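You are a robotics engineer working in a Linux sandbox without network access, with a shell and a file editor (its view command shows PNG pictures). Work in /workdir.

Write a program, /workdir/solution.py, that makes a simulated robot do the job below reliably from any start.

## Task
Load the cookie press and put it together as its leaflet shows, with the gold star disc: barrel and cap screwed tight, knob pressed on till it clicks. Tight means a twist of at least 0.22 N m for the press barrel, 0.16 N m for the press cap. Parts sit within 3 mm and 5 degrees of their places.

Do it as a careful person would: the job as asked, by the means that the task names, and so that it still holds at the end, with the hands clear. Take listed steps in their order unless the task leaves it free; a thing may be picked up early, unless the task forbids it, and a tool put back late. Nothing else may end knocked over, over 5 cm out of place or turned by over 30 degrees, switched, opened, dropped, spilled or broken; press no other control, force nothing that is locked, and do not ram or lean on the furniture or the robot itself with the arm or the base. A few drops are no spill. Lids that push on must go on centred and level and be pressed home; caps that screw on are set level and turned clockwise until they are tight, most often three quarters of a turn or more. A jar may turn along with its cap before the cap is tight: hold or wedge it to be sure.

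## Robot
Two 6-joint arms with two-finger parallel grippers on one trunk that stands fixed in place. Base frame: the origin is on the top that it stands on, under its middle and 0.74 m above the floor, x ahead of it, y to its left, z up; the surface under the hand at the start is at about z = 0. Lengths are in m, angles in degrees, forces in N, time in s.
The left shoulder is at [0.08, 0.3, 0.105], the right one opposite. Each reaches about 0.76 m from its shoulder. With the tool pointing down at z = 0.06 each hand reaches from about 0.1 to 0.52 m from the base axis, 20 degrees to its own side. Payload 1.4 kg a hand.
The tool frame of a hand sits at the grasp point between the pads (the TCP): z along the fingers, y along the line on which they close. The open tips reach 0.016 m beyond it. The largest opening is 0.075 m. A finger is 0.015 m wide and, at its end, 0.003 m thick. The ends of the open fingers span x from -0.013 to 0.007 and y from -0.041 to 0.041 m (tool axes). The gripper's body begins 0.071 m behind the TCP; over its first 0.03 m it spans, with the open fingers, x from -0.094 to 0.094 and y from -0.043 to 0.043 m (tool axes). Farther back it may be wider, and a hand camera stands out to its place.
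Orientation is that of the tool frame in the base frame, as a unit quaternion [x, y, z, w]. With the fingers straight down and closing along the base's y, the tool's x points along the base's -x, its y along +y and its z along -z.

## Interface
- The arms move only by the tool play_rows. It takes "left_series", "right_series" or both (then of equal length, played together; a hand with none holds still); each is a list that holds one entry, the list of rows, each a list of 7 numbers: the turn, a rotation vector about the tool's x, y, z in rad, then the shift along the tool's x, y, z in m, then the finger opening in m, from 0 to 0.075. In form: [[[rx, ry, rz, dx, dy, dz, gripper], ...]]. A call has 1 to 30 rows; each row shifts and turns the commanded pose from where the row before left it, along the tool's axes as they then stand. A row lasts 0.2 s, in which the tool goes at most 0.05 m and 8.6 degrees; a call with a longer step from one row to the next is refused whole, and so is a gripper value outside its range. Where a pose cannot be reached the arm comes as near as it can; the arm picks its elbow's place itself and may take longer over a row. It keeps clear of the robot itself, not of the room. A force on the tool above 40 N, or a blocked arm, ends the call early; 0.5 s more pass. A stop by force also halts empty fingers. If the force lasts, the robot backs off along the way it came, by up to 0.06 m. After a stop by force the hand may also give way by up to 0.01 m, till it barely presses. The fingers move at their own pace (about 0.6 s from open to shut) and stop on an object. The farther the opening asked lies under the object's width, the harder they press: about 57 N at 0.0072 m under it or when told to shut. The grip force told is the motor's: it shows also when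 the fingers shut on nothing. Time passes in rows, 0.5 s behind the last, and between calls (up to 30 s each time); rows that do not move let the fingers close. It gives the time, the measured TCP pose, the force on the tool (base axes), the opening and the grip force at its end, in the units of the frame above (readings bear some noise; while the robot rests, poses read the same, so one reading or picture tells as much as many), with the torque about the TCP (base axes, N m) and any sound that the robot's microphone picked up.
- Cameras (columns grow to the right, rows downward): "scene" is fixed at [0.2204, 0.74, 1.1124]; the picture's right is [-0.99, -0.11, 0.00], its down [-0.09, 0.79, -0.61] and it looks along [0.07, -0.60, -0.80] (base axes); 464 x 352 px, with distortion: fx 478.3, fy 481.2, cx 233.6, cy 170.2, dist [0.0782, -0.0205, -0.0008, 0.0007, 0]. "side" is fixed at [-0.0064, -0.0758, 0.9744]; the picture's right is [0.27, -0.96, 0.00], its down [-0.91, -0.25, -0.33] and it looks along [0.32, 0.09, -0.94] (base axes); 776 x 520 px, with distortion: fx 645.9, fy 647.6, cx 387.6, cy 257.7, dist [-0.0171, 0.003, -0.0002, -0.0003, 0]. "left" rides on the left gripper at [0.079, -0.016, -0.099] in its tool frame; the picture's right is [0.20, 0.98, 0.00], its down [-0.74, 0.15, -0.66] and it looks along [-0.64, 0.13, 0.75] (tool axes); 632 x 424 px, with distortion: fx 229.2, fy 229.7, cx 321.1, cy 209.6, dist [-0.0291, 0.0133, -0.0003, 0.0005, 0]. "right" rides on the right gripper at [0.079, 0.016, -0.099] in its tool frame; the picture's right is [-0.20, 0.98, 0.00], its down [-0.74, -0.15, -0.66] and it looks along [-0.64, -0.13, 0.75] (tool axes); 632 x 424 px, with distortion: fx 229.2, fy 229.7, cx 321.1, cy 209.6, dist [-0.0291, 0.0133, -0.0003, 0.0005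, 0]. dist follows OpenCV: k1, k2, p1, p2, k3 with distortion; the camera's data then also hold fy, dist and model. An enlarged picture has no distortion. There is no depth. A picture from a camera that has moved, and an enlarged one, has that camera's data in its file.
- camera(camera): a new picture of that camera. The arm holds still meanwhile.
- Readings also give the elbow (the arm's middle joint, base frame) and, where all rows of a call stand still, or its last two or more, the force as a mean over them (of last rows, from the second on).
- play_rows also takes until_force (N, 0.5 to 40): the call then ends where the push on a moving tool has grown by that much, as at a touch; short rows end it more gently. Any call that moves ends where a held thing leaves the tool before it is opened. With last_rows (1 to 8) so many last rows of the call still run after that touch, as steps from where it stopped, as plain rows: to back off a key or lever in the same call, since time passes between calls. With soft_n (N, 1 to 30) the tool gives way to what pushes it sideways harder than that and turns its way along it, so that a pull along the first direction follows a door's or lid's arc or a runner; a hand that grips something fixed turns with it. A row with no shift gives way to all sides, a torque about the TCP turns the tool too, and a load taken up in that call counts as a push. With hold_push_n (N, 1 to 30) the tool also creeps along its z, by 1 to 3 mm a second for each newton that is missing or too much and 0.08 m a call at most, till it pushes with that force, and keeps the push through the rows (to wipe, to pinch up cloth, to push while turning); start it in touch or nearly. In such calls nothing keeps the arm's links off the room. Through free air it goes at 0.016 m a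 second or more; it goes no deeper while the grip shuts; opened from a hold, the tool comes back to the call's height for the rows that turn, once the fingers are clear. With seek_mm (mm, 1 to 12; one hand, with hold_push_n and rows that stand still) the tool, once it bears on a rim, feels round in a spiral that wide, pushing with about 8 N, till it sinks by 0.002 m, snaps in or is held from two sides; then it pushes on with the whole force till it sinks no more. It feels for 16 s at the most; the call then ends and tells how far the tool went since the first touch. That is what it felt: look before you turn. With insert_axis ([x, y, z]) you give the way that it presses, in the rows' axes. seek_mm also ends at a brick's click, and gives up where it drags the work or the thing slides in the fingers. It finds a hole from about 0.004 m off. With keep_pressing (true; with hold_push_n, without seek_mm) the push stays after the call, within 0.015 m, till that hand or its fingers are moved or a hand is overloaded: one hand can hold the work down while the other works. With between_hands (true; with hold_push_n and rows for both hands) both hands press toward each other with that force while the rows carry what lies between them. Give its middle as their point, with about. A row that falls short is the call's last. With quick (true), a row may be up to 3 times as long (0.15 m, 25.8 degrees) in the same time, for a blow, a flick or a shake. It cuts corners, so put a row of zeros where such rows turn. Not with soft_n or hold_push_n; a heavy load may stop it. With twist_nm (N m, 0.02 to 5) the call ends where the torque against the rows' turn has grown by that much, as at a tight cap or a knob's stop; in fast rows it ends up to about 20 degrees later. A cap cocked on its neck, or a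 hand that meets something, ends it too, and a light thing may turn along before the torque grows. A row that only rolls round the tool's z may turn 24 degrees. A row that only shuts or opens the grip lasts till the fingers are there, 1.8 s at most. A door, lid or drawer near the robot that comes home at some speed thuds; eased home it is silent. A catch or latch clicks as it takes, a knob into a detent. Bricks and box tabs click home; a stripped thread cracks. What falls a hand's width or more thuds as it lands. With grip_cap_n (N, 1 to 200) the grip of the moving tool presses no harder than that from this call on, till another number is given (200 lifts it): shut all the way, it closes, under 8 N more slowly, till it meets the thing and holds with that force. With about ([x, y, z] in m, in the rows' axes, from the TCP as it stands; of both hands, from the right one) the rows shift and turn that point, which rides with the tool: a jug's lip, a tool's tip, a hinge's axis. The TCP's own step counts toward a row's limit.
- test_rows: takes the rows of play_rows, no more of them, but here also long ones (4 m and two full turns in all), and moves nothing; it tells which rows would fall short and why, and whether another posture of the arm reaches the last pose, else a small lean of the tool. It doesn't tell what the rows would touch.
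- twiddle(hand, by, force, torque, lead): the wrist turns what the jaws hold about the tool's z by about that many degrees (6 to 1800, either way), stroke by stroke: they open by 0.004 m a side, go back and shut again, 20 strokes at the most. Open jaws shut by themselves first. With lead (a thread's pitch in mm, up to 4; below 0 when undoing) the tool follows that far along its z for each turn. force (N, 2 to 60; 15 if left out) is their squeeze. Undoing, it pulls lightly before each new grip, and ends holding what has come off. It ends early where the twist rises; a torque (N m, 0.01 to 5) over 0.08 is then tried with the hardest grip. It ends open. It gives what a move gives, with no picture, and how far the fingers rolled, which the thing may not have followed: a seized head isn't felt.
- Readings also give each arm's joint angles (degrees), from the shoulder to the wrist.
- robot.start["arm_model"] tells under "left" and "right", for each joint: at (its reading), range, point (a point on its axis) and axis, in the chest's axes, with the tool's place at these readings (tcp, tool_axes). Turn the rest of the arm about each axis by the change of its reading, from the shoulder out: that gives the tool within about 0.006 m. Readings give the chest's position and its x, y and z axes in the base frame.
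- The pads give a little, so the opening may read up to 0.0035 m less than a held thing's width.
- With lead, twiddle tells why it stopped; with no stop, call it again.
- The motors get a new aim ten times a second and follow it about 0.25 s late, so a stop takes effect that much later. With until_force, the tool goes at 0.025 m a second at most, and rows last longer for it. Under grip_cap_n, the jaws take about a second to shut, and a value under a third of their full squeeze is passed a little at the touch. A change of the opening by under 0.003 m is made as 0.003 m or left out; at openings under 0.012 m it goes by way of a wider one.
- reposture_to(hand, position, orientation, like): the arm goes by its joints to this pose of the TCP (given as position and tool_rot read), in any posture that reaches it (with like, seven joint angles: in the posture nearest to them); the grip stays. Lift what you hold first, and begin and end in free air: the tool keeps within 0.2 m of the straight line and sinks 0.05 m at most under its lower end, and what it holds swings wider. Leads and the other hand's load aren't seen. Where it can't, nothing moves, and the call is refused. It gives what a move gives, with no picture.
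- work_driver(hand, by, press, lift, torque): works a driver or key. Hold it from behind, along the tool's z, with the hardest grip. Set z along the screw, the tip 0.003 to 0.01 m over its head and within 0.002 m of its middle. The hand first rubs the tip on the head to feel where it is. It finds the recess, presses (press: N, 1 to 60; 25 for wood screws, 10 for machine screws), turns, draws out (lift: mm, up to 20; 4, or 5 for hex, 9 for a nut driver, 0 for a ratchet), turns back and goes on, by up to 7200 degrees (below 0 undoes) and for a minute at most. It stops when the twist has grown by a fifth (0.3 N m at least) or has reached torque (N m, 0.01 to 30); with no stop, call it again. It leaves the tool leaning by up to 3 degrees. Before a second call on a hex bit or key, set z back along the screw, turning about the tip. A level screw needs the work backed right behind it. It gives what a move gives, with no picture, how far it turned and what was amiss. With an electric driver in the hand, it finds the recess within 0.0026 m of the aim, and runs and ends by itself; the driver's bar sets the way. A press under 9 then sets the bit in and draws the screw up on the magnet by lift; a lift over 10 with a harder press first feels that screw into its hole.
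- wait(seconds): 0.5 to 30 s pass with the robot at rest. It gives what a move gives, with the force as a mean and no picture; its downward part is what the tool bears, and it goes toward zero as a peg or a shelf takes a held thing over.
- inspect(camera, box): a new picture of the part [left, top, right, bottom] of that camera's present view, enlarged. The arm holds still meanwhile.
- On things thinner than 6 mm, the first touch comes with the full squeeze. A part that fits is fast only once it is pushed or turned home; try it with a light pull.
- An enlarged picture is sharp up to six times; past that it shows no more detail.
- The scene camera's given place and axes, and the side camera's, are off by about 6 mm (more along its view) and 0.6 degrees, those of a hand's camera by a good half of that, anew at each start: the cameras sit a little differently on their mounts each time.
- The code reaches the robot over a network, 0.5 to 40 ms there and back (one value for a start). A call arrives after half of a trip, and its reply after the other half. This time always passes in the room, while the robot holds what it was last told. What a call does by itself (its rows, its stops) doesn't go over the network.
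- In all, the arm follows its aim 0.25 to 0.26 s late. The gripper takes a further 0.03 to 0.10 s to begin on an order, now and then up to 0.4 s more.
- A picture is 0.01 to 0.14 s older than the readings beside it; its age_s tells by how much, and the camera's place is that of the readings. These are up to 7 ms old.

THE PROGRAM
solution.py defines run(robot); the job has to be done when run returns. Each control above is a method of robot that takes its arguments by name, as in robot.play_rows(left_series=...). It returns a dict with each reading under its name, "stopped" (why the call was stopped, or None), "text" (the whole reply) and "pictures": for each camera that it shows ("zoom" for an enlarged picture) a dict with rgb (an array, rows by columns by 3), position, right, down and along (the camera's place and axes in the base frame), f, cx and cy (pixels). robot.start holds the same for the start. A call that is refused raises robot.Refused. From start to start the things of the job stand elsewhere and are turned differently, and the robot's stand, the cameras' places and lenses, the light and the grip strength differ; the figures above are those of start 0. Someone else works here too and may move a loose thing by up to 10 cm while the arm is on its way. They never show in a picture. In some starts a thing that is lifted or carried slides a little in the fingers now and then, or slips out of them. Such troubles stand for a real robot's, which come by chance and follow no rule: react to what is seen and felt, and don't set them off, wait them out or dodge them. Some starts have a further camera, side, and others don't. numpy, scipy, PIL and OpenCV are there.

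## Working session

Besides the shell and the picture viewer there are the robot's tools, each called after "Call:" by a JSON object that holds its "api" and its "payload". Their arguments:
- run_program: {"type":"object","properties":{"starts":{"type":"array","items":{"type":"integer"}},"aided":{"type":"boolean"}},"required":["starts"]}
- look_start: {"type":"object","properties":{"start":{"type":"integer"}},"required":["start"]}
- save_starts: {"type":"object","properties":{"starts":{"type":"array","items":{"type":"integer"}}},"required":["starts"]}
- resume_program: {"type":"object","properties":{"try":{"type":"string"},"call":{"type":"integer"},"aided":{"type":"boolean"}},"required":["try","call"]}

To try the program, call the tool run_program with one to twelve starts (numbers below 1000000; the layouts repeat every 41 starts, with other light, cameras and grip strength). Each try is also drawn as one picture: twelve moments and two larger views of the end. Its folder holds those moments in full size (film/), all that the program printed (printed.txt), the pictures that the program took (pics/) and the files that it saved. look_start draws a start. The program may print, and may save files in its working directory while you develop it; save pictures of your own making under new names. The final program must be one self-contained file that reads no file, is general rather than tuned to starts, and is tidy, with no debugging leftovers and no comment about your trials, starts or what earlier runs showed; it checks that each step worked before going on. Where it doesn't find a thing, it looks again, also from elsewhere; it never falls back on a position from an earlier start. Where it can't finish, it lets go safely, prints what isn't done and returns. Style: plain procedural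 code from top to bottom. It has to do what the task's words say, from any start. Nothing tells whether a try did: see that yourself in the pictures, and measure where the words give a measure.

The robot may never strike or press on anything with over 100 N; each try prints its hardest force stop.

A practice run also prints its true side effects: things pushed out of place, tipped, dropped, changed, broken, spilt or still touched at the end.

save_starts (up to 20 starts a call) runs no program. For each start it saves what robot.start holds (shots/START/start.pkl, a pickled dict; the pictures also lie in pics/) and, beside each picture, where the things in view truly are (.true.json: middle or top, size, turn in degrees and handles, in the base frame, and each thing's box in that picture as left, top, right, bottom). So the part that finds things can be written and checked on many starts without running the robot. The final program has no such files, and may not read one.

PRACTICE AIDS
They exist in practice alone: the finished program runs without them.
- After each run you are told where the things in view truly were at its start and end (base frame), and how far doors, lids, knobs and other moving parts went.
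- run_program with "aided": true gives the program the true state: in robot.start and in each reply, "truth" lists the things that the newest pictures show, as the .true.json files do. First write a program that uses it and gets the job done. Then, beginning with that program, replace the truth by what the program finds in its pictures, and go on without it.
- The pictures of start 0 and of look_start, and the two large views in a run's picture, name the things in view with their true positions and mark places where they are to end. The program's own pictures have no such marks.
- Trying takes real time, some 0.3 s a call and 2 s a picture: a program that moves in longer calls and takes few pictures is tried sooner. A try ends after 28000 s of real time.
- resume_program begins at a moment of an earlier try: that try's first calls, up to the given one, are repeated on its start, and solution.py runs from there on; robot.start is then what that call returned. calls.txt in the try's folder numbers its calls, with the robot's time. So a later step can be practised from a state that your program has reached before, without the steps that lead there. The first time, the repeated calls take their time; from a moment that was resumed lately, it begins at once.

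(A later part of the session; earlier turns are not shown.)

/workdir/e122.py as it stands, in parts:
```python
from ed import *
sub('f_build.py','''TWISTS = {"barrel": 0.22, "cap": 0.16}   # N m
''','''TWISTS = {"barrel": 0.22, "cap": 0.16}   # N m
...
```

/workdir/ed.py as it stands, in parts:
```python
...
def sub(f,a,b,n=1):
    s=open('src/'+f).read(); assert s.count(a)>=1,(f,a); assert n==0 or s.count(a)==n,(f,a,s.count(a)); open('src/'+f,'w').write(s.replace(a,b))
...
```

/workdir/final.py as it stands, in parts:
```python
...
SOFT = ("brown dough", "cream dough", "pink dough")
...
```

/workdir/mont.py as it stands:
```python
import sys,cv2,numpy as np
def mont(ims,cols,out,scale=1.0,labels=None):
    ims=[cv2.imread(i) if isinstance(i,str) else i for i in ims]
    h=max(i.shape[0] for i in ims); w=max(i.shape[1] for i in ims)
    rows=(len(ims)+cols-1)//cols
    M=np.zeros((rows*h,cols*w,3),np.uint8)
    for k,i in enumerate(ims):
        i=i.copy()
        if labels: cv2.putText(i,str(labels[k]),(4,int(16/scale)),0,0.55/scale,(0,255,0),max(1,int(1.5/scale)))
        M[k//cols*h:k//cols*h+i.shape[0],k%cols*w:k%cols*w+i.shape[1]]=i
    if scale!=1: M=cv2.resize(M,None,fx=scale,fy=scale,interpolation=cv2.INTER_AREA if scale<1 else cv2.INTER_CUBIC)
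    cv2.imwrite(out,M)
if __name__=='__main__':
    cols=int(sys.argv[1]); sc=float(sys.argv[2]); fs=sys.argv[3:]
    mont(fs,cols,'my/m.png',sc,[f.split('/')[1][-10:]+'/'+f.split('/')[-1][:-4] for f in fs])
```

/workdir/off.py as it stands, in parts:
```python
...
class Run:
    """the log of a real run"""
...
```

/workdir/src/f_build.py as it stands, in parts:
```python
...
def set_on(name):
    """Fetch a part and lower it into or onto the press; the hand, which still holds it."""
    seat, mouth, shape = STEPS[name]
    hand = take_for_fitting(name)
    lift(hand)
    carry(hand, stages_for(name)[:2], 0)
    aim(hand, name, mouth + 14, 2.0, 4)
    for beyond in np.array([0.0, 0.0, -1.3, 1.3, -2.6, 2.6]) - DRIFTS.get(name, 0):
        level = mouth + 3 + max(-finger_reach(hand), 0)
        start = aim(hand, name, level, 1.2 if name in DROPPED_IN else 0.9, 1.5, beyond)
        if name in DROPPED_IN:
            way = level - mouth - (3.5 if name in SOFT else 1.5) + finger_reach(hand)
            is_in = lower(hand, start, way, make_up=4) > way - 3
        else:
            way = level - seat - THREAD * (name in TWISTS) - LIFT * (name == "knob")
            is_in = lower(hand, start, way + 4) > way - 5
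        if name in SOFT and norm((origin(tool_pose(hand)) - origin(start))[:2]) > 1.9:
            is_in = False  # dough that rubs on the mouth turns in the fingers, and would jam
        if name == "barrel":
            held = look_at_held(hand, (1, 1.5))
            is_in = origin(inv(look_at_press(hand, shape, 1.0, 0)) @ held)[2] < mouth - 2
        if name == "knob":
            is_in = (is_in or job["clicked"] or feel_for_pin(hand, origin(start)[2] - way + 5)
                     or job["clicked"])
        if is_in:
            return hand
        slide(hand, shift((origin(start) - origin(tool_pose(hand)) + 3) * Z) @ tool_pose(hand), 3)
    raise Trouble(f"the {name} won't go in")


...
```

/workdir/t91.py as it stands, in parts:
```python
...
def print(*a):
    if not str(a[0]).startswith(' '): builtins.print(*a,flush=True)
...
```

```bash
cd /workdir && ls runs | tail -25; for s in 125 126; do echo == $s; grep -n -B14 -A8 -m1 "force" runs/082_start$s/dev.txt | cut -c1-260; done
```

```text
076_start81
077_start35
078_start35
079_start35
080_start35
081_start112
081_start113
081_start114
081_start115
081_start116
081_start117
081_start118
081_start119
081_start120
081_start158
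082_start121
082_start122
082_start123
082_start124
082_start125
082_start126
082_start127
082_start128
082_start129
082_start130
== 125
1-== call 133 surveyed cpu 44
2-  plan gold disc ('left', [-22.0, 10.0, 116.0, 39.0, -0.0, 1.0], 17, 9) 3.2 0
3-  see gold disc 0.85 [-0.86 -0.44  3.25] 0.3
4-  see gold disc 0.84 [-0.25  0.25  0.11] 0.1
5-  held gold disc 0.87 [ 3.93  0.55 15.43] [-0.3  -0.   -0.95] was [ 3.17  0.08 17.09] gap 45.2
6-  press foot 0.81 [338.75  21.93   1.01] [-0.47  0.11]
7-  aim 48 [-0.57 -4.04 -8.44] 0.18
8-  press foot 0.79 [339.44  21.86   1.14] [-0.46  0.12]
9-  aim 48 [ 0.8   0.2  -0.34] 0.04
10-  press foot 0.79 [339.46  21.85   1.15] [-0.46  0.12]
11-  aim 38.76652570720399 [ 0.87  0.18 -9.57] 0.04
12-  press foot 0.8 [339.57  22.69   1.16] [-0.42  0.06]
13-  aim 38.76652570720399 [ 0.03  0.92 -0.65] 0.21
14-  lower 1.5 [ 0.57 -0.37 -2.23] [ 0.1  -0.2  -1.26  0.02 -0.02 -0.  ] 2.0
15:  [170] stopped in row 1 (left hand): the force on the tool passed its limit at 40 N (the readings are from after the stop); the commanded pose is now the measured one | stops so far: 1, the hardest at 40 N / stopped in row 1 (left hand): the force on the t
16-  height gold disc [339.    21.74   1.27] rest 0.87 0.50 [0. 0.] part 0.90 0.57 [-1.  -0.5]
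17-  hole 0.43
18-== call 175 gold disc cpu 48
19-  plan barrel None inf 0
20-  plan barrel ('right', [1.0, 37.0, 78.0, 55.0, 1.0, -6.0], 105, 92) 8.0 0
21-  see barrel 0.57 [1.88 3.4  0.12] 0.7
22-  see barrel 0.59 [ 0.98 -0.03 -1.56] 0.4
23-  lower 12.0 [-0.32  0.73 -6.68] [ 0.53  0.66 -2.98 -0.02  0.01 -0.02] 0.0
== 126
1-== call 129 surveyed cpu 46
2-  plan gold disc ('left', [-23.0, 8.0, 117.0, 35.0, 0.0, 4.0], 17, 9) 2.8 0
3-  see gold disc 0.81 [ 0.85 -4.18  0.92] 0.8
4-  see gold disc 0.81 [-0.42 -0.24  0.09] 0.1
5-  held gold disc 0.88 [ 2.3   0.55 13.6 ] [-0.3  -0.01 -0.95] was [ 1.77  0.41 14.8 ] gap 45.0
6-  press foot 0.79 [387.2   30.08   1.96] [-0.31  0.22]
7-  aim 48 [ 1.41 -1.26 -7.  ] 0.32
8-  press foot 0.77 [386.8   29.8    2.24] [-0.24  0.25]
9-  aim 48 [-0.26 -0.68  0.44] 0.23
10-  press foot 0.77 [386.83  29.78   2.22] [-0.26  0.23]
11-  aim 41.098425338919895 [-0.18 -0.77 -6.53] 0.26
12-  press foot 0.76 [386.35  29.36   2.04] [-0.15  0.18]
13-  aim 41.098425338919895 [-0.45  0.44 -0.34] 0.15
14-  lower 1.4 [-0.44  0.34 -2.39] [-0.07 -0.03 -0.02  0.01 -0.01  0.02] 0.0
15:  [157] stopped in row 1 (left hand): the force on the tool passed its limit at 40 N (the readings are from after the stop); the commanded pose is now the measured one | stops so far: 1, the hardest at 40 N / stopped in row 1 (left hand): the force on the t
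16-  height gold disc [387.8   30.69   2.02] rest 0.88 0.50 [0. 0.] part 0.89 0.56 [ 0.  -0.5]
17-  hole 0.27
18-== call 163 gold disc cpu 50
19-  plan barrel ('right', [9.0, 7.0, 124.0, 15.0, -15.0, -18.0], -52, 92) -1.5 0
20-  see barrel 0.67 [0.56 0.69 4.95] 0.2
21-  see barrel 0.66 [ 0.13 -0.06  0.08] 0.1
22-  lower 12.0 [ 1.03 -0.11 -7.05] [ 0.99  0.53 -1.84  0.06 -0.12  0.03] 0.0
23-  stood barrel 0.66 [ 360.86 -360.44   -1.3 ] [0.   0.01 1.  ]
```

```bash
cd /workdir && cat > t95.py <<'E'
from off import *
for d in sys.argv[1:]:
    R=Run(d)
    ks=[i for i,p in enumerate(R.plays) if p[3].get('stopped') and 'force' in p[3]['stopped']]
    for k in ks[:1]:
        for c,kind,kw,r in R.plays[k-8:k+5]:
            h=[a[:-7] for a in kw if a.endswith('_series')][0]
            rows=np.array(kw[h+'_series'][0])
            print(c,h,len(rows),(rows[:,3:6].sum(0)*1000).round(1),'open',rows[-1,6],kw.get('grip_cap_n'),'| pos',(np.array(r[h+'_position'])*1000).round(1),'F',r[h+'_ft_force'],'gap',r[h+'_finger_gap'],'gf',r[h+'_grasp_force'],r['stopped'],r.get('heard'))
E
python3 t95.py 082_start125 082_start126
```

```text
156 left 1 [ 0.9 -1.   1.1] open 0.0 None | pos [343.   27.6  63.5] F [0.7, -0.2, -0.3] gap 0.0452 gf 17.9 None None
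157 left 1 [ 0.8 -0.2  0.8] open 0.0 None | pos [342.3  27.4  62.5] F [-3.7, 4.7, -1.6] gap 0.0452 gf 17.6 None None
162 left 1 [-0.1  1.3  7.2] open 0.0 None | pos [344.1  27.6  55.5] F [-3.5, 2.6, -0.6] gap 0.0452 gf 17.2 None None
163 left 1 [ 0.8 -0.5  1.5] open 0.0 None | pos [343.5  27.5  54. ] F [-0.6, -0.6, -0.2] gap 0.0452 gf 17.0 None None
164 left 1 [ 0.4 -0.1  0.8] open 0.0 None | pos [343.4  27.4  53.5] F [0.7, -0.4, 0.6] gap 0.0452 gf 17.4 None None
167 left 1 [0.5 0.8 0.7] open 0.0 None | pos [344.6  27.7  52.7] F [-1.4, 1.2, 0.6] gap 0.0452 gf 17.6 None None
168 left 1 [ 0.3 -0.   1. ] open 0.0 None | pos [344.4  27.4  52. ] F [-0.5, -1.0, 1.1] gap 0.0452 gf 17.7 None None
169 left 1 [ 0.3 -0.   1. ] open 0.0 None | pos [343.9  28.   50.4] F [-0.8, -0.1, 0.5] gap 0.0452 gf 18.2 None None
170 left 1 [0. 0. 0.] open 0.0486 20 | pos [345.9  28.6  52.3] F [2.1, -1.0, 2.2] gap 0.0509 gf 0.0 stopped in row 1 (left hand): the force on the tool passed its limit at 40 N (the readings are from after the stop); the commanded pose is now the measured one None
171 left 2 [0. 0. 0.] open 0.0486 None | pos [345.8  28.6  52.2] F [1.5, -1.3, 0.3] gap 0.0483 gf 0.1 None None
172 left 1 [0. 0. 0.] open 0.0636 200 | pos [345.7  28.6  52.1] F [1.7, -1.6, 0.8] gap 0.0631 gf 0.0 None None
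173 left 2 [0. 0. 0.] open 0.0636 None | pos [345.7  28.6  52.1] F [1.9, -1.1, 0.2] gap 0.0631 gf 0.0 None None
174 left 5 [  1.9   0.5 -45. ] open 0.0636 None | pos [334.7  38.3  90.8] F [0.1, 0.2, -1.1] gap 0.0631 gf 0.1 None None
140 left 2 [0. 0. 0.] open 0.0 None | pos [367.2 167.6  33.3] F [-0.2, 0.3, -0.4] gap 0.045 gf 16.0 None None
141 left 5 [-15.5   1.1 -42.8] open 0.0 None | pos [367.1 168.   75.7] F [-1.2, 0.5, -1.5] gap 0.045 gf 15.9 None None
143 left 9 [ -82.7 -113.    44.1] open 0.0 None | pos [385.5  24.9  72.6] F [-5.1, 4.4, -2.3] gap 0.045 gf 16.0 None None
146 left 1 [0.2 0.8 6.2] open 0.0 None | pos [387.9  22.9  68.6] F [2.3, -0.7, 1.4] gap 0.045 gf 15.9 None None
147 left 1 [ 1.4 -0.2  1.6] open 0.0 None | pos [387.   23.7  65.1] F [0.0, -0.4, -1.2] gap 0.045 gf 15.9 None None
152 left 1 [ 0.7 -0.4  4.9] open 0.0 None | pos [388.6  23.5  61.2] F [-1.2, 0.1, 0.3] gap 0.045 gf 16.4 None None
153 left 1 [ 1.3 -1.1  1.3] open 0.0 None | pos [386.8  22.1  58.9] F [1.0, -0.9, 0.5] gap 0.045 gf 16.3 None None
156 left 1 [0.4 0.2 1. ] open 0.0 None | pos [386.   22.7  56.1] F [-3.6, 3.1, -1.1] gap 0.045 gf 16.1 None None
157 left 1 [0. 0. 0.] open 0.0486 20 | pos [387.9  23.4  58.6] F [0.4, -0.6, 0.6] gap 0.049 gf 0.0 stopped in row 1 (left hand): the force on the tool passed its limit at 40 N (the readings are from after the stop); the commanded pose is now the measured one None
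158 left 2 [0. 0. 0.] open 0.0486 None | pos [387.9  23.3  58.4] F [-0.4, -0.3, 0.6] gap 0.049 gf 0.1 None None
159 left 1 [0. 0. 0.] open 0.0636 200 | pos [387.6  23.7  58.4] F [1.5, -1.0, 0.3] gap 0.064 gf 0.1 None None
160 left 2 [0. 0. 0.] open 0.0636 None | pos [387.5  23.7  58.3] F [-0.3, 0.0, 0.7] gap 0.064 gf 0.1 None None
161 left 5 [ -1.3   0.8 -45.1] open 0.0636 None | pos [376.3  32.9  95.8] F [1.5, -1.6, -0.2] gap 0.064 gf 0.1 None None
```

```bash
cd /workdir && grep -n -A22 "^SECTIONS" src/b_sight.py | cut -c1-160; cat > t96.py <<'E'
import glob,re
rows=[]
for d in sorted(glob.glob('runs/0[6-8]*_start*/dev.txt')):
    t=open(d).read()
    if 'surveyed' not in t or 'gold disc cpu' not in t: continue
    part=t[t.index('surveyed'):t.index('gold disc cpu')]
    m=re.findall(r'aim ([\d.]+) \[.*\n  lower ([\d.]+) \[([^\]]*)\] \[([^\]]*)\]',part)
    if not m: continue
    lv,way,dx,ld=m[0]
    dz=float(dx.split()[2])
    h=re.findall(r'height gold disc.*part ([\d.]+) [\d.]+ \[([^\]]*)\]',part)
    rows.append((round(-dz-float(way),2),d.split('/')[1],float(lv),float(way),float(ld.split()[2]),'SPIKE' if '40 N' in part else '', 'trouble' if 'trouble' in part or 'askew' in part else ''))
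for r in sorted(rows): print(*r)
E
python3 t96.py | awk '{printf "%s %s %.1f %s %s %s %s\n",$1,$2,$3,$4,$5,$6,$7}' | tail -40; python3 t96.py | wc -l; python3 t96.py | grep -c SPIKE;  python3 t96.py | grep "SPIKE\|trouble"
```

```text
8:SECTIONS = {
9-    "foot": [(36, 0, 0), (40, 0, 1), (40, 2.9, 0), (41, 2.9, 1), (41, 7, 1), (29.8, 21.5, 0),
10-             (29.45, 34, 1), (25.95, 34, 1), (24.6, 32.6, 1), (24.6, 20, 1), (18.9, 20, 1),
11-             (18.9, 15.8, 1)],
12-    "gold disc": DISC, "silver disc": DISC, "black disc": DISC,
13-    "barrel": [(20.7, 0, 1), (23.8, 0, 1), (23.8, 11.3, 1), (26.5, 11.5, 1), (26.5, 22, 1),
14-               (23.5, 22, 1), (23.5, 93, 0), (23.8, 93, 1), (23.8, 105, 1), (22, 105, 1),
15-               (20.7, 103.7, 1), (20.7, 93, 1), (23.4, 93, 0), (23.4, 11.3, 0), (20.7, 11.3, 1)],
16-    "brown dough": DOUGH, "cream dough": DOUGH, "pink dough": DOUGH,
17-    "plunger": [(0, 0, 0), (20, 0, 1), (20, 10.2, 1), (5.42, 10.2, 1), (5.42, 72, 1),
18-                (3.7, 72, 0), (3.7, 83, 1), (0, 83, 0)],
19-    "cap": [(24, 0, 1), (27.8, 0, 0), (28.45, 0.6, 1), (28.45, 15.2, 1), (27.8, 16, 1),
20-            (7.6, 16, 1), (6.06, 14.5, 1), (6.06, 11.6, 1), (7.6, 10, 1), (24, 10, 0)],
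21-    "collar": [(7.6, 0, 1), (12.3, 0, 1), (13, 0.7, 1), (13, 13.3, 1), (12.3, 14, 1),
22-               (7.6, 14, 1), (6.1, 12.5, 1), (6.1, 1.5, 1)],
23-    "knob": [(4.1, 0, 1), (10.92, 0, 1), (10.92, 10.6, 1), (18.87, 15.4, 1), (18.87, 24.8, 1),
24-             (14.5, 28, 0), (8, 29.4, 0), (0, 30, 0), (0, 12, 0), (4.1, 12, 0)],
25-    "mouth": [(20.7, 0, 1), (23.8, 0, 1), (23.8, 12, 1), (22, 12, 1), (20.7, 10.7, 1)],
26-    "rod": [(0, 0, 0), (5.42, 0, 0), (5.42, 20, 1), (3.7, 20, 0), (3.7, 31, 1), (0, 31, 0)],
27-}
28-RADIUS = {name: max(r for r, z, edge in corners) for name, corners in SECTIONS.items()}
29-LENGTH = {name: max(z for r, z, edge in corners) for name, corners in SECTIONS.items()}
30-
-0.12 065_start104 39.5 1.4 -1.28  
-0.12 081_start112 41.1 1.0 -0.44  
-0.11 065_start109 39.4 1.6 0.16  
-0.11 072_start101 38.5 1.4 -0.65  
-0.11 072_start96 41.4 1.2 0.41  
-0.09 075_start77 41.1 1.4 0.21  
-0.08 068_start90 41.9 1.4 -1.32  
-0.05 068_start83 39.6 1.7 0.12  
-0.03 074_start35 40.2 1.4 -0.29  
-0.01 064_start63 39.7 1.4 -1.07 trouble 
0.01 072_start105 39.4 1.4 -0.81  
0.04 064_start52 39.7 0.8 0.4  
0.15 075_start72 41.3 1.4 -0.18  
0.17 065_start98 39.7 1.4 0.35  
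0.23 072_start97 40.5 1.6 -0.25  
0.25 072_start102 38.4 1.6 -0.45  
0.25 076_start75 37.0 1.6 -0.29 trouble 
0.31 072_start100 40.4 1.6 -0.82  
0.32 076_start73 41.8 1.5 0.02  
0.35 064_start59 40.4 1.5 -0.16  
0.38 072_start110 39.4 1.6 -0.64  
0.39 081_start117 37.9 1.4 -0.66  
0.42 064_start41 39.5 1.5 1.0  
0.44 082_start127 39.9 1.4 -0.45  
0.47 076_start79 40.5 1.3 -1.31  
0.49 068_start91 40.1 1.4 -0.91  
0.56 082_start128 40.4 1.2 0.11  
0.6 065_start93 37.3 1.4 -0.03  
0.62 076_start76 39.7 1.5 -0.77  
0.64 082_start121 39.9 1.4 -0.6  
0.68 081_start120 39.2 1.5 -0.14  
0.69 081_start113 40.7 1.6 -0.77  
0.73 082_start125 38.8 1.5 -1.26 SPIKE 
0.75 081_start114 42.2 1.5 -0.6  
0.79 068_start87 38.8 1.3 0.51  
0.97 072_start95 40.2 1.6 -0.79  
0.99 082_start126 41.1 1.4 -0.02 SPIKE 
1.05 068_start94 39.8 1.5 -1.3  
1.08 082_start123 41.1 1.2 -0.28  
1.1 072_start106 41.2 1.3 0.32  
74
2
-0.51 068_start82 40.124522082887076 1.4 -1.08  trouble
-0.01 064_start63 39.72602693345196 1.4 -1.07  trouble
0.25 076_start75 37.0 1.6 -0.29  trouble
0.73 082_start125 38.76652570720399 1.5 -1.26 SPIKE 
0.99 082_start126 41.098425338919895 1.4 -0.02 SPIKE 
```

```bash
cd /workdir && python3 - <<'E'
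from ed import *
sub('src/f_build.py' if False else 'f_build.py','(3.5 if name in SOFT else 1.5)','(3.5 if name in SOFT else 2.0)')
E
grep -n "name in SOFT else" src/f_build.py; cat ed.py; cat src/b_sight.py | sed -n 1,7p; sed -n 30,400p src/b_sight.py
```

```text
162:            way = level - mouth - (3.5 if name in SOFT else 2.0) + finger_reach(hand)
237:    stroke = unit(uphill * [1, 1, 0]) * (9 if name in SOFT else -9)
import re
def sub(f,a,b,n=1):
    s=open('src/'+f).read(); assert s.count(a)>=1,(f,a); assert n==0 or s.count(a)==n,(f,a,s.count(a)); open('src/'+f,'w').write(s.replace(a,b))
def fun(f,name,new):
    """replace a whole top-level function"""
    s=open('src/'+f).read(); m=re.search(r'^def %s\(.*?(?=^\S|\Z)'%name,s,re.S|re.M) ; 
    m=re.search(r'^def %s\([^\n]*\n(?:(?:[ \t][^\n]*)?\n)*'%name,s,re.M); assert m,(f,name)
    tail=m.group(0)[len(m.group(0).rstrip('\n')):]
    open('src/'+f,'w').write(s[:m.start()]+((new.strip('\n')+tail) if new.strip() else '')+s[m.end():])


# ---------------------------------------------------------------- the parts

# Sections through the round parts: radius, height, and whether that corner shows as an edge.
DISC = [(0, 0, 0), (22.8, 0, 1), (22.8, 4, 1), (0, 4, 0)]
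DOUGH = [(0, 0, 0), (17.6, 0, 1), (19.5, 2, 1), (19.5, 22, 1), (17.6, 24, 1), (0, 24, 0)]

# The edges of a finger that the hand's camera sees, in the tool frame with y from the pad.
FINGER = np.array([(7.2, 21.9, -49.4), (7.4, 6.4, -12.8), (6.9, 1.9, 14.3), (6.2, -0.6, 14.6),
                   (-5.5, -0.8, 13.3), (-45.7, 1.4, -31.0)])


def alone(name):
    """A shape lists parts on one axis, each with the height at which it begins."""
    return ((name, 0.0),)


def extent(shape):
    """The lowest and the highest point of a shape on its axis, and its radius."""
    return (min(height for name, height in shape),
            max(height + LENGTH[name] for name, height in shape),
            max(RADIUS[name] for name, height in shape))


def lowest_point(name, poses):
    corners = np.array(SECTIONS[name])
    upward = axis_of(poses)[..., 2:]
    drop = corners[:, 1] * upward - corners[:, 0] * np.sqrt(np.maximum(1 - upward ** 2, 0))
    return origin(poses)[..., 2] + drop.min(axis=-1)


@lru_cache(maxsize=50)
def solid_of(shape):
    """The inside of a shape, as a map over height and radius in quarters of a mm."""
    solid = np.zeros((1000, 200), np.uint8)
    for name, height in shape:
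        corners = np.array(SECTIONS[name])[:, :2] + [0, height + 2]
        cv2.fillPoly(solid, [np.int32(corners * 64)], 1, shift=4)
    return cv2.erode(solid, np.ones((3, 3), np.uint8)) > 0


@lru_cache(maxsize=3000)
def contour(shape, out, up, step, pieces=None):
    """Points on a shape's rims and sides as seen from (out, 0, up): place, direction, visible."""
    samples = []
    for name, height in pieces or shape:
        corners = np.array(SECTIONS[name], float) + [0, height, 0]
        for (r, z, edge), (dr, dz, _) in zip(corners, np.roll(corners, -1, axis=0) - corners):
            count = max(8, int(2 * np.pi * r / step)) if edge else 0
            for turn in (np.arange(count) + 0.5) * 360 / max(count, 1):
                samples.append((r, z, turn, 0, 1, 0, 1))
            if dz > 0.5 and r > 0:
                graze = (dz * r + dr * (up - z)) / (dz * max(out, 1e-3))
                turn = np.degrees(np.arccos(np.clip(graze, -1, 1)))
                count = max(1, int(np.hypot(dr, dz) / step))
                samples += [(r + share * dr, z + share * dz, sign * turn, dr, 0, dz, abs(graze) < 1)
                            for share in (np.arange(count) + 0.5) / count for sign in (1, -1)]
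    r, z, turn, dr, around, dz, visible = np.array(samples).T
    c, s = cos(turn), sin(turn)
    points = np.c_[r * c, r * s, z]
    directions = unit(np.c_[dr * c - around * s, dr * s + around * c, dz])
    steps = np.r_[np.arange(0.7, 10, 0.7), np.arange(10, 110, 1.5)]
    rays = points[:, None] + unit([out, 0, up] - points)[:, None] * steps[:, None]
    row = np.clip(4 * rays[..., 2] + 8.5, 0, 999).astype(int)
    column = np.clip(4 * norm(rays[..., :2], axis=-1) + 0.5, 0, 199).astype(int)
    return points, directions, (visible > 0) & ~solid_of(shape)[row, column].any(axis=1)


def facing(poses, eye):
    """The same poses, rolled about their axes so that x points to the eye's side."""
    seen = origin(inv(poses) @ eye)
    return poses @ spin(Z, atan(seen[..., 1], seen[..., 0])), norm(seen[..., :2], axis=-1), seen[..., 2]


# ---------------------------------------------------------------- pictures

WHOLE_VIEW = (0, 0, 632, 424)
FOCAL, CENTRE = 229.0, np.array([321.0, 210.0])
DIRECTIONS = 12


def eye_pose(hand):
    return tool_pose(hand) @ arms[hand]["mount"]


def project(picture, points):
    seen = apply(inv(picture["eye"]), points)
    return picture["centre"] + picture["focal"] * seen[..., :2] / np.maximum(seen[..., 2:], 1)


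def pixel_values(image, pixels, outside):
    column, row = np.moveaxis(np.rint(pixels).astype(int), -1, 0)
    inside = (column >= 0) & (row >= 0) & (column < image.shape[1]) & (row < image.shape[0])
    return np.where(inside, image[row * inside, column * inside], outside)


def cover(picture, points):
    """Mark what lies behind the hull of these points as hidden."""
    hull = cv2.convexHull(np.int32(np.clip(project(picture, points), -9999, 9999)))
    cv2.fillConvexPoly(picture["open"], hull, 0)
    cv2.polylines(picture["open"], [hull], True, 0, int(picture["focal"] / 100) + 2)


def take_picture(hand, box=WHOLE_VIEW):
    shot = listen(job["robot"].inspect(camera=hand, box=[int(side) for side in box]))["pictures"]["zoom"]
    rgb = np.float32(shot["rgb"])
    picture = {"hand": hand, "rgb": rgb, "tone": np.sqrt(rgb + 8), "eye": eye_pose(hand),
               "focal": shot["f"], "centre": np.array([shot["cx"], shot["cy"]]),
               "open": np.ones(rgb.shape[:2], np.uint8)}
    tool, half = tool_pose(hand), arms[hand]["gap"] / 2
    for side in (1, -1):
        for piece in ([*FINGER[1:5], (7.4, 0, -13), (-30, 6, -13), (-30, 0, -13)],
                      [*FINGER[:2], (7.4, 0, -13), (7, 0, -58), (-30, 6, -13), (-30, 0, -13),
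                       (-94, 0, -58), (-94, 20, -58)]):
            cover(picture, apply(tool, (np.array(piece) + half * Y) * [1, side, 1]))
    cover(picture, apply(tool, np.array([(x, y, z) for x in (2, -94) for y in (-44, 44)
                                         for z in (-66, -90)])))
    return picture


def close_up(hand, point, radius):
    """An enlarged picture of a ball about this point, or None where that is out of view."""
    seen = apply(inv(eye_pose(hand)), point[None])[0]
    middle = CENTRE + FOCAL * seen[:2] / max(seen[2], 1)
    if np.any(middle < 0) or np.any(middle > WHOLE_VIEW[2:]):
        return None
    half = max(FOCAL * radius * norm(seen) / seen[2] ** 2, 32)
    return take_picture(hand, np.clip(np.r_[middle - half, middle + half], 0, WHOLE_VIEW[2:] * 2))


def edge_distances(picture):
    """For each direction, a map of the distance to the nearest edge that runs that way."""
    if "distances" not in picture:
        tone = cv2.GaussianBlur(picture["tone"], (0, 0), 0.8 + picture["focal"] / 2000)
        slope = cv2.Sobel(tone, -1, 1, 0) + 1j * cv2.Sobel(tone, -1, 0, 1)
        slope = 100 * np.sqrt((slope ** 2).sum(axis=2))
        faint = max(40, 2.5 * np.median(abs(slope)))
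        edges = cv2.Canny(np.int16(slope.real), np.int16(slope.imag), faint, 1.6 * faint,
                          L2gradient=True) > 0
        way = (np.angle(slope) / np.pi + 0.5) * DIRECTIONS
        maps = []
        for k in range(DIRECTIONS):
            along = abs((way - k + DIRECTIONS / 2) % DIRECTIONS - DIRECTIONS / 2) < 1.3
            maps.append(cv2.distanceTransform(np.uint8(~(edges & along)), cv2.DIST_L2, 3))
        picture["distances"] = np.where(picture["open"] > 0, np.minimum(maps, 999), np.nan)
    return picture["distances"]


def edge_support(picture, points, directions, width):
    """How well the picture bears out an edge at each point: 0 to 1, NaN where it is hidden."""
    maps = edge_distances(picture)
    pixels = project(picture, points)
    step = project(picture, points + 0.5 * directions) - pixels
    way = np.rint(np.arctan2(step[..., 1], step[..., 0]) / np.pi * DIRECTIONS).astype(int)
    column, row = np.moveaxis(np.rint(pixels).astype(int), -1, 0)
    inside = (column >= 0) & (row >= 0) & (column < maps.shape[2]) & (row < maps.shape[1])
    distance = np.where(inside, np.float32(maps[way % DIRECTIONS, row * inside, column * inside]), np.nan)
    return 1 / (1 + (distance / width) ** 2)


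def rate_poses(picture, shape, poses, width, step, pieces=None):
    """The share of a shape's contour that shows in the picture, for many poses at once."""
    low, high, _ = extent(shape)
    middle = (low + high) / 2
    poses, out, up = facing(poses, picture["eye"])
    away = 1.3 ** round(np.log(np.median(np.hypot(out, up - middle))) / np.log(1.3))
    rises, which = np.unique(4 * np.rint(atan(up - middle, out) / 4), return_inverse=True)
    ratings = np.zeros(len(poses))
    for k, rise in enumerate(rises):
        points, directions, visible = contour(shape, away * cos(rise), middle + away * sin(rise),
                                              step, pieces)
        group = poses[which == k]
        support = edge_support(picture, apply(group, points[visible]),
                               directions[visible] @ np.swapaxes(group[:, :3, :3], 1, 2), width)
        ratings[which == k] = np.nan_to_num(support, nan=0.35).sum(axis=1) / max(visible.sum(), 1)
    return ratings


def scatter(poses, pivot, count, distance, angle):
    """Random poses about these, turned about the point at the pivot's height on their axes."""
    poses = np.repeat(poses.reshape(-1, 4, 4), count, axis=0)
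    noise = job["random"].normal(size=(2, len(poses), 3))
    noise[:, ::count] = 0
    return (shift(noise[0] * distance) @ poses @ shift(pivot * Z) @ spin(noise[1] * angle)
            @ shift(-pivot * Z))


def edge_equations(picture, points, directions, pivot, width):
    """Normal equations for the shift and turn that bring these edges onto the picture's."""
    pixels = project(picture, points)
    along = unit(project(picture, points + 0.1 * directions) - pixels)
    across = np.c_[-along[:, 1], along[:, 0]]
    blur = round(max(0.9, width / 4), 1)
    if blur not in picture:
        picture[blur] = cv2.GaussianBlur(picture["tone"], (0, 0), blur)
    pace = max(0.5, blur / 2)
    reach = int((2.5 * width + 1) / pace) + 2
    offsets = pace * np.arange(-reach, reach + 1)
    tones = 0
    for aside in (-1.5 * blur, 0, 1.5 * blur):
        grid = np.float32((pixels + aside * along)[:, None] + offsets[:, None] * across[:, None])
        tones += cv2.remap(picture[blur], grid, None, cv2.INTER_LINEAR, None, cv2.BORDER_REPLICATE)
    contrast = norm(tones[:, 2:] - tones[:, :-2], axis=2) * blur / pace / 2.4
    before, here, after = contrast[:, :-2], contrast[:, 1:-1], contrast[:, 2:]
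    offsets = offsets[2:-2] + pace / 2 * (before - after) / np.minimum(before - 2 * here + after, -1e-6)
    weights = ((here > before) & (here >= after)) * here ** 2 / (here ** 2 + 0.25)
    weights = weights * np.exp(-0.5 * (offsets / width) ** 2)
    best = np.arange(len(points)), weights.argmax(axis=1)
    in_view = pixel_values(picture["open"], pixels, 0)
    weight, offset = weights[best] * in_view, offsets[best] * (weights[best] > 0)
    pull = np.stack([((project(picture, points + 0.1 * way) - pixels) * across).sum(axis=1) * 10
                     for way in (X, Y, Z)], axis=1)
    slopes = np.c_[pull, np.radians(np.cross(points - pivot, pull))]
    trust = weight / max(width, 2.0) ** 2
    return (slopes.T * trust) @ slopes, slopes.T @ (trust * offset), weight.sum(), in_view.sum()


def polish(picture, shape, pose, expected, spread, widths=(3, 2, 1.2, 1.2)):
    """Fit a shape to the picture's edges; spread tells how far it may lie from what is expected."""
    low, high, radius = extent(shape)
    middle = (low + high) / 2
    prior = np.diag(1 / np.repeat(spread, 3) ** 2)
    for width in widths:
        pose, out, up = facing(pose, picture["eye"])
        points, directions, visible = contour(shape, float(out), float(up), min(1.5, radius / 14))
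        for _ in range(3):
            pivot = origin(pose, middle)
            matrix, vector, weight, in_view = edge_equations(
                picture, apply(pose, points[visible]), directions[visible] @ pose[:3, :3].T, pivot, width)
            astray = np.r_[pivot - origin(expected, middle), turn_of(swing(axis_of(expected), axis_of(pose)))]
            roll = np.r_[0, 0, 0, axis_of(pose)]
            step = np.linalg.solve(matrix + prior + 1e3 * np.outer(roll, roll), vector - prior @ astray)
            pose = shift(pivot + step[:3]) @ spin(step[3:]) @ shift(-pivot) @ pose
    return pose, weight / max(in_view, 0.6 * visible.sum())


def fit_shape(picture, shape, guesses, spread):
    """The pose near these guesses that best explains the picture, and its rating from 0 to 1."""
    low, high, radius = extent(shape)
    middle = (low + high) / 2
    guesses = guesses.reshape(-1, 4, 4)
    scale = picture["focal"] / max(apply(inv(picture["eye"]), origin(guesses, middle))[0, 2], 30)
    size = np.hypot(radius, high - middle)
    distance, angle = spread
    poses = scatter(guesses, middle, 1500 // len(guesses), distance, angle)
    for _ in range(7):
        slack = max(distance, np.radians(angle) * size / 2)
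        ratings = rate_poses(picture, shape, poses, max(1.2, slack * scale / 4), round(size / 7))
        poses = poses[np.argsort(-ratings)[:20]]
        best = poses[[0, 4, 12]]
        distance, angle = 0.6 * distance, 0.65 * angle
        poses = scatter(poses, middle, 30, distance, angle)
    if len(guesses) == 1:
        fits = [polish(picture, shape, pose, guesses[0], spread) for pose in (*best, guesses[0])]
    else:
        fits = [polish(picture, shape, pose, pose, spread) for pose in best]
    return max(fits, key=lambda fit: fit[1])


def calibrate_mount(hand):
    """Find how the camera sits on the hand from the outlines of the fingers."""
    views = []
    for opening in (75, 30, 0):
        set_fingers(hand, opening)
        picture = take_picture(hand, (160, 130, 480, 344))
        picture["open"][:], picture["eye"] = 1, MOUNT[hand]
        points, directions = [], []
        for side in (1, -1):
            corners = (FINGER + arms[hand]["gap"] / 2 * Y) * [1, side, 1]
            for k, count in enumerate((16, 12, 2, 4 * (opening > 60), 16 * (opening > 15))):
                edge = corners[k + 1] - corners[k]
                points += [corners[k] + (share + 0.5) / count * edge for share in range(count)]
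                directions += [unit(edge)] * count
        views.append((picture, np.array(points), np.array(directions)))
    offsets = np.zeros((1, 3))
    for spread in (5, 2.5, 1.2, 0.6):
        offsets = np.repeat(offsets, 3000 // len(offsets), axis=0)
        offsets = offsets + spread * job["random"].normal(size=offsets.shape)
        support = sum(np.nansum(edge_support(picture, points - offsets[:, None], directions, 1 + spread),
                                axis=1) for picture, points, directions in views)
        offsets = offsets[np.argsort(-support)[:20]]
    prior = np.diag(1 / np.repeat([3.5, 0.3], 3) ** 2)
    pivot, astray = origin(MOUNT[hand]), np.r_[offsets[0], 0, 0, 0]
    for width in np.repeat([4, 2, 1.2], 4):
        arms[hand]["mount"] = shift(pivot + astray[:3]) @ spin(astray[3:]) @ shift(-pivot) @ MOUNT[hand]
        matrix, vector = prior.copy(), -prior @ astray
        for picture, points, directions in views:
            picture["eye"] = arms[hand]["mount"]
            equations = edge_equations(picture, points, directions, pivot, width)
            matrix, vector = matrix + equations[0], vector - equations[1]
        astray += np.linalg.solve(matrix, vector)
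```

```bash
cd /workdir && cat src/c_find.py
```

```text
# ---------------------------------------------------------------- finding things

# A paint is log(red / green), log(blue / green) and log(green), each beyond that of the table's
# wood, followed by how much each may vary.
TEAL = (-0.8, 0.28, 0.05, 0.3, 0.1, 0.5)
MIRROR = (0.0, 0.0, 0.0, 9.0, 9.0, 9.0)
PAPER = (-0.14, 0.22, 0.05, 0.06, 0.08, 0.8)
# For each part: its paint, the height and radius of the painted piece, and the tilts it may rest at.
LOOKS = {
    "cap": (TEAL, 12, 28, (0, 0, 0, 15, 180)),
    "gold disc": ((0.05, -0.7, 0.1, 0.15, 0.25, 0.5), 3, 23, (0, 0, 0, 15)),
    "foot": (MIRROR, 20, 40, (0,)),
    "collar": ((0.35, -0.25, -0.05, 0.12, 0.17, 0.4), 9, 13, (0, 0, 25, 90)),
    "pink dough": ((0.19, 0.35, 0.08, 0.11, 0.08, 0.42), 15, 20, (0, 0, 23, 90)),
    "brown dough": ((0.18, 0.08, -0.62, 0.08, 0.08, 0.38), 15, 20, (0, 0, 23, 90)),
    "cream dough": ((-0.11, 0.03, 0.45, 0.08, 0.06, 0.28), 22, 19, (0, 0, 23, 90)),
    "barrel": ((-0.6, 0.26, -0.1, 0.22, 0.1, 0.5), 17, 16, (92, 92, 92, 84, 99, 0, 180)),
    "knob": (TEAL, 20, 18, (0, 0, 20, 62, 94, 160, 180)),
    "plunger": ((-0.16, 0.24, 0.3, 0.04, 0.06, 0.35), 9, 20, (0, 0, 20, 20, 95, 103)),
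    "black disc": ((-0.14, 0.26, -0.9, 0.06, 0.09, 0.5), 3, 23, (0,)),
    "silver disc": ((-0.16, 0.24, 0.16, 0.04, 0.06, 0.45), 3, 23, (0,)),
}
# Heights at which parts stand upright until they are moved: on the table, on pegs, on the board.
STANDS_AT = {"foot": 0, "gold disc": 18, "silver disc": 18, "black disc": 18, "cap": 10, "collar": 10}
PALE = ("cream dough", "plunger")  # hard to tell from the dough board by paint
CELL = 3.0
TABLE = np.stack(np.meshgrid(np.arange(0, 640, CELL), np.arange(-680, 560, CELL), [20.0],
                             indexing="ij"), -1)[:, :, 0]


def colour_logs(picture):
    if "logs" not in picture:
        picture["logs"] = np.log(cv2.GaussianBlur(picture["rgb"], (0, 0), 0.8) + 4)
    return np.moveaxis(picture["logs"], -1, 0)


def overview(hand):
    """A picture of the camera's whole view; it also tells the colour of the table's wood."""
    picture = take_picture(hand)
    pixels = project(picture, TABLE[20:-25].reshape(-1, 3))
    column, row = np.rint(pixels[pixel_values(picture["open"], pixels, 0) > 0]).astype(int).T
    if len(row) > 500:
        red, green, blue = colour_logs(picture)[:, row, column]
        arms[hand]["wood"].append(np.median([red - green, blue - green, green], axis=1))
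    return picture


def likeness(picture, paint):
    """How well each pixel matches a paint; an overexposed channel may be brighter than it reads."""
    reddish, bluish, level = paint[:3] + np.median(arms[picture["hand"]]["wood"], axis=0)
    red, green, blue = colour_logs(picture)
    green = np.where(green > np.log(252), np.maximum(green, blue - bluish), green)
    red = np.where(red > np.log(252), np.maximum(red, green + reddish), red)
    misses = np.stack([red - green - reddish, blue - green - bluish, green - level], axis=-1) / paint[3:]
    return np.float32(np.exp(-0.5 * (misses ** 2).sum(axis=-1) / (1 + job["misses"])) * picture["open"])


def peaks(scores, least, count):
    """The places on the table with the highest scores in their neighbourhoods."""
    tops = (scores == cv2.dilate(scores, np.ones((9, 9)))) & (scores > least)
    return list(TABLE[tops][np.argsort(-scores[tops])[:count]])


def outline_ratings(picture, shape, height, cells):
    """How well a shape's outline shows, if it stands with this height in line with cells of the table."""
    eye, ratings = origin(picture["eye"]), np.zeros(cells.shape)
    if cells.any():
        rays = TABLE[cells] - eye
        poses = shift(eye + rays * (height + 3 - eye[2]) / rays[:, 2:] - height * Z)
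        ratings[cells] = rate_poses(picture, shape, poses, 2.0, round(extent(shape)[2] / 3.5))
    return ratings


def likely_spots(picture, name, shape):
    """Where a patch of a part's paint and size shows or, if its paint tells little, its outline."""
    paint, height, radius, _ = LOOKS[name]
    pixels = np.float32(project(picture, TABLE))
    in_view = ((norm(TABLE - origin(picture["eye"]), axis=-1) < 520)
               & (pixel_values(picture["open"], pixels, 0) > 0))
    if name == "foot":
        return peaks(outline_ratings(picture, shape, height, in_view), 0.58 if len(shape) == 1 else 0.47, 2)
    from_above = cv2.remap(likeness(picture, paint), pixels, None, cv2.INTER_LINEAR)
    patch, ground = (cv2.GaussianBlur(from_above, (0, 0), share * radius / CELL) for share in (0.6, 1.3))
    spots = peaks((patch - 0.8 * ground) * in_view, 0.02, 6)
    if name in PALE:
        spots += peaks(outline_ratings(picture, shape, height, in_view & (patch > 0.15)), 0.4, 3)
    if name == "barrel":  # upright, it shows little of its paint from above
        spots += peaks(outline_ratings(picture, shape, height, in_view & (ground > 0.003)), 0.48, 2)
    return spots


def resting_poses(picture, name, spot, count):
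    """Random poses in which a part could lie with its painted piece in line with this spot."""
    _, height, _, tilts = LOOKS[name]
    random = job["random"]
    poses = (spin(Z, random.uniform(0, 360, count)) @ spin(Y, random.choice(tilts, count))
             @ spin(random.normal(0, 2, (count, 3))) @ shift(-height * Z))
    level = random.uniform(-3, 20 if "disc" in name else 12, count) - lowest_point(name, poses)
    spreads = random.choice((5, 14, 14), (count, 1)) if name == "barrel" else 2 + RADIUS[name] / 8
    eye = origin(picture["eye"])
    rays = spot + spreads * random.normal(size=(count, 3)) * [1, 1, 0] - eye
    return shift(eye + rays * (level[:, None] - eye[2]) / rays[:, 2:]) @ poses


def rough_fit(picture, name, shape, spot):
    """The resting poses at a spot that suit an overview best, and the first one's rating."""
    poses = resting_poses(picture, name, spot, 2000 if LENGTH[name] > 50 else 600)
    step = round(RADIUS[name] / 4)
    for spread in (5, 3, 2) * (name == "barrel"):
        ratings = rate_poses(picture, shape, poses, 0.6 * spread, step)
        poses = scatter(poses[np.argsort(-ratings)[:40]], LENGTH[name] / 2, 20, spread, spread)
    ratings = rate_poses(picture, shape, poses, 1.5, step)
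    return poses[np.argsort(-ratings)[:30]], ratings.max()


def has_paint(picture, name, pose):
    """How much of the part's painted piece shows its paint."""
    paint, height = LOOKS[name][:2]
    points = contour(alone(name), *map(float, facing(pose, picture["eye"])[1:]), 3)[0]
    shares = (0.9, 0.96) if name == "barrel" and abs(axis_of(pose)[2]) > 0.7 else (0.6, 0.75, 0.9)
    points = points[abs(points[:, 2] - height) < (5.6 if name == "barrel" else 23)] - height * Z
    points = np.vstack([share * points for share in shares]) + height * Z
    pixels = project(picture, apply(facing(pose, picture["eye"])[0], points))
    return np.percentile(pixel_values(likeness(picture, paint), pixels, 0), 75)


def is_taken(name, pose):
    """Whether another part is known to lie there."""
    middle = origin(pose, LOOKS[name][1])
    return any(norm(origin(there, LOOKS[other][1]) - middle) < 0.7 * max(RADIUS[name], RADIUS[other]) + 8
               for other, there in places.items()
               if other != name and not (name == "foot" and other in job["stack"]))


def look_closely(hand, shape, guesses, spread):
    """Fit a shape in an enlarged picture: its pose and rating."""
    low, high, radius = extent(shape)
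    guesses = guesses.reshape(-1, 4, 4)
    middles = origin(guesses, (low + high) / 2)
    size = np.hypot(radius, (high - low) / 2) + np.median(norm(middles - middles[0], axis=1))
    picture = close_up(hand, middles[0], size + 2 * spread[0] + 4)
    return (guesses[0], 0.0) if picture is None else fit_shape(picture, shape, guesses, spread)


def detect(picture, name):
    """Look for a part anywhere in an overview: the poses that bear a close look, with ratings."""
    shape = alone(name) + (("barrel", 24),) * (name == "foot" and "barrel" in job["stack"])
    candidates, found, lenience = [], [], 0.025 * min(job["misses"], 3)
    for spot in likely_spots(picture, name, shape):
        guesses, rating = rough_fit(picture, name, shape, spot)
        least = {"foot": 0.36, "barrel": 0.46}.get(name, 0.5)
        if rating > least - lenience and has_paint(picture, name, guesses[0]) > 0.2:
            candidates.append((rating, guesses))
    for _, guesses in sorted(candidates, key=lambda candidate: -candidate[0])[:3]:
        if any(norm(origin(pose, 10) - origin(guesses[0], 10)) < 8 for pose, rating in found):
            continue
        pose, rating = look_closely(picture["hand"], shape, guesses, (3, 6))
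        odd_tilt = min(abs(angle_between(axis_of(pose), Z) - tilt) for tilt in LOOKS[name][3])
        rating -= 0.004 * odd_tilt
        if rating > 0.5 - lenience and has_paint(picture, name, pose) > 0.3:
            found.append((pose, rating))
    return found


def is_resting(name, pose):
    """Whether a part with this pose would lie on the table, a board or a peg."""
    return -7 < lowest_point(name, pose) < (25 if "disc" in name else 17)


def above_table(name, pose):
    """A part that seems to reach into the table lies on it."""
    return shift(max(-lowest_point(name, pose), 0) * Z) @ pose


def digest(picture):
    """The little that is kept of an overview for placing the leaflet and the boards."""
    paper = np.where(picture["open"] > 0, cv2.dilate(likeness(picture, PAPER), np.ones((3, 3))), np.nan)
    return dict({key: picture[key] for key in ("hand", "eye", "focal", "centre")}, paper=paper,
                distances=np.float16(edge_distances(picture)), joints=arms[picture["hand"]]["joints"])


def find_leaflet(pictures):
    """Place the leaflet by the colour of its paper and by its edges and the lines between its panels.
    Its z runs up the face from the middle of the lower edge, its x into the face."""
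    half = LEAFLET_WIDTH / 2
    across = np.linspace(12 - half, half - 12, 21)
    on = np.array([(0, y, z) for y in across for z in (6, 30, 55)]
                  + [(0, y, z) for y in across[[0, -1]] for z in range(10, 70, 6)])
    off = np.array([(0, y, z) for y in across for z in (-8, -20)]
                   + [(0, y, z) for y in (-half - 20, -half - 8, half + 8, half + 20)
                      for z in range(5, 65, 6)])
    level = [(0, y, z) for y in across for z in (4, 97, 184)]
    upright = [(0, y, z) for y in (3 - half, -101, 0, 101, half - 3) for z in range(12, 180, 14)]
    lines, directions = np.array(level + upright), np.repeat([Y, Z], [len(level), len(upright)], axis=0)
    guesses = job["random"].uniform((340, -320, -8), (640, 220, 8), (2500, 3))
    for spread in (10, 5, 3, 0):
        poses = shift(guesses * [1, 1, 0]) @ spin(Z, guesses[:, 2]) @ spin(Y, LEAFLET_LEAN)
        ratings = 0
        for picture in pictures:
            for points, sign in ((on, 1), (off, -1)):
                values = pixel_values(picture["paper"], project(picture, apply(poses, points)), np.nan)
                ratings = ratings + sign * np.nansum(values - 0.3, axis=1) / len(points)
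            support = edge_support(picture, apply(poses, lines),
                                   directions @ np.swapaxes(poses[:, :3, :3], 1, 2), 2.5 + spread / 4)
            ratings = ratings + np.nansum(support - 0.3, axis=1) / len(lines)
        best = np.argsort(-ratings)[:20]
        guesses = np.repeat(guesses[best], 25, axis=0)
        guesses += job["random"].normal(0, spread, guesses.shape) * [1, 1, 0.2]
    if ratings[best[0]] > 0.4:
        job["leaflet"] = poses[best[0]]


def find_board(pictures, names):
    """Place the board that carries these parts by its upper edges."""
    carried = np.array([origin(places[name]) for name in names if name in places])
    if len(carried):
        shares = np.linspace(-0.9, 0.9, 10)
        outline = BOARD * np.array([(s, side, 1) for side in (-1, 1) for s in shares]
                                   + [(side, s, 1) for side in (-1, 1) for s in shares])
        directions = np.repeat([X, Y], 20, axis=0)
        guesses = (job["random"].uniform((-70, -70, -7), (70, 70, 7), (3000, 3))
                   + carried.mean(axis=0) * [1, 1, 0])
        for spread in (4, 2, 1, 0):
            poses = shift(guesses * [1, 1, 0]) @ spin(Z, guesses[:, 2])
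            edges, width = apply(poses, outline), 1.5 + spread / 2
            ratings = sum(np.nansum(edge_support(picture, edges, directions, width) - 0.3, axis=1)
                          for picture in pictures)
            best = np.argsort(-ratings)[:20]
            guesses = np.repeat(guesses[best], 20, axis=0)
            guesses += job["random"].normal(0, spread, guesses.shape) * [1, 1, 0.4]
        job["boards"].append(poses[best[0]])


def without_leaflet(picture):
    """A copy of an overview in which the leaflet, with its drawings of the parts, is hidden."""
    picture = dict(picture, open=picture["open"].copy())
    picture.pop("distances", None)
    if job["leaflet"] is not None:
        face = apply(job["leaflet"], np.array([(0, y, z) for y in np.linspace(-0.5, 0.5, 15) * LEAFLET_WIDTH
                                               for z in np.linspace(15, LEAFLET_LENGTH, 8)]))
        face = face[apply(inv(picture["eye"]), face)[:, 2] > 30]
        if len(face):
            cover(picture, face)
    return picture


def sighted_poses(errors):
    """All sightings in the base frame, if the arms have these errors."""
    hands, names, joints, poses, ratings = (np.array(column) for column in zip(*job["sightings"]))
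    ranges = norm(origin(poses) - origin(MOUNT["left"]) * [1, 0, 1], axis=1)
    for hand, error in zip(HANDS, errors):
        mine = hands == hand
        if mine.any():
            poses[mine] = true_links(hand, joints[mine], error)[3] @ poses[mine]
    return names, poses, ratings, (ranges / 220) ** 2


def calibration_misfit(deviations):
    """How far the sightings disagree with each other and with the heights that parts stand at."""
    names, poses, _, noise = sighted_poses(USUAL_ERROR + ERROR_SPREAD * deviations.reshape(2, -1))
    misfit, shares = [], []
    for name in set(names) & set(STANDS_AT):
        mine, blur = poses[names == name], noise[names == name, None]
        one, other = np.triu_indices(len(mine), 1)
        misfit += [np.c_[origin(mine)[:, 2] - STANDS_AT[name], 100 * axis_of(mine)[:, :2]] / blur,
                   origin(mine[one] - mine[other], LENGTH[name]) / np.hypot(blur[one], blur[other])]
        shares += [1] * len(mine) + [2 / len(mine)] * len(one)
    misfit = np.vstack(misfit)
    size = (misfit ** 2).sum(axis=1) + 1e-9
    softened = misfit * np.sqrt(np.array(shares) * 9 * np.log1p(size / 9) / size)[:, None]
    return np.r_[softened.ravel(), deviations]


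def calibrate_arms():
    """Fit both arms' errors to all sightings so far."""
    if any(sighting[1] in STANDS_AT for sighting in job["sightings"]):
        deviations = np.ravel([(arms[hand]["error"] - USUAL_ERROR) / ERROR_SPREAD for hand in HANDS])
        deviations = least_squares(calibration_misfit, deviations, max_nfev=25, ftol=1e-4).x
        for hand, row in zip(HANDS, deviations.reshape(2, -1)):
            arms[hand]["error"] = USUAL_ERROR + ERROR_SPREAD * row


def place_sighted_parts():
    """Give each part the pose that most of its sightings agree on; how many do, for each part."""
    places.clear()
    counts = dict.fromkeys(LOOKS, 0)
    if job["sightings"]:
        names, poses, ratings, noise = sighted_poses([arms[hand]["error"] for hand in HANDS])
        for name in LOOKS:
            mine = [k for k in np.flatnonzero(names == name)
                    if is_resting(name, poses[k]) and not is_taken(name, poses[k])]
            if mine:
                ends = origin(poses[mine], LENGTH[name] / 2 if "dough" in name else LENGTH[name])
                agree = norm(ends[:, None] - ends, axis=2) < 12
                votes = agree @ (ratings[mine] - 0.45) + 0.1 * (ratings[mine] - 0.1 * noise[mine])
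                places[name] = above_table(name, poses[mine][votes.argmax()])
                counts[name] = agree[votes.argmax()].sum()
    return counts


def note_sightings(picture, names):
    hand = picture["hand"]
    for name in names:
        for pose, rating in detect(picture, name):
            job["sightings"].append((hand, name, arms[hand]["joints"], inv(tool_pose(hand)) @ pose, rating))


def survey_view(hand, digests):
    """Take in one view: refine the arms' errors, the leaflet's place and those of the parts."""
    picture = overview(hand)
    digests.append(digest(picture))
    if job["leaflet"] is None:
        find_leaflet(digests[-1:])
    note_sightings(without_leaflet(picture), STANDS_AT)
    calibrate_arms()
    for view in digests:
        view["eye"] = true_links(view["hand"], view["joints"])[3] @ arms[view["hand"]]["mount"]
    picture["eye"] = eye_pose(hand)
    find_leaflet(digests)
    counts = place_sighted_parts()
    note_sightings(without_leaflet(picture),
                   [name for name in LOOKS if name not in STANDS_AT and counts[name] < 3])
    place_sighted_parts()
```

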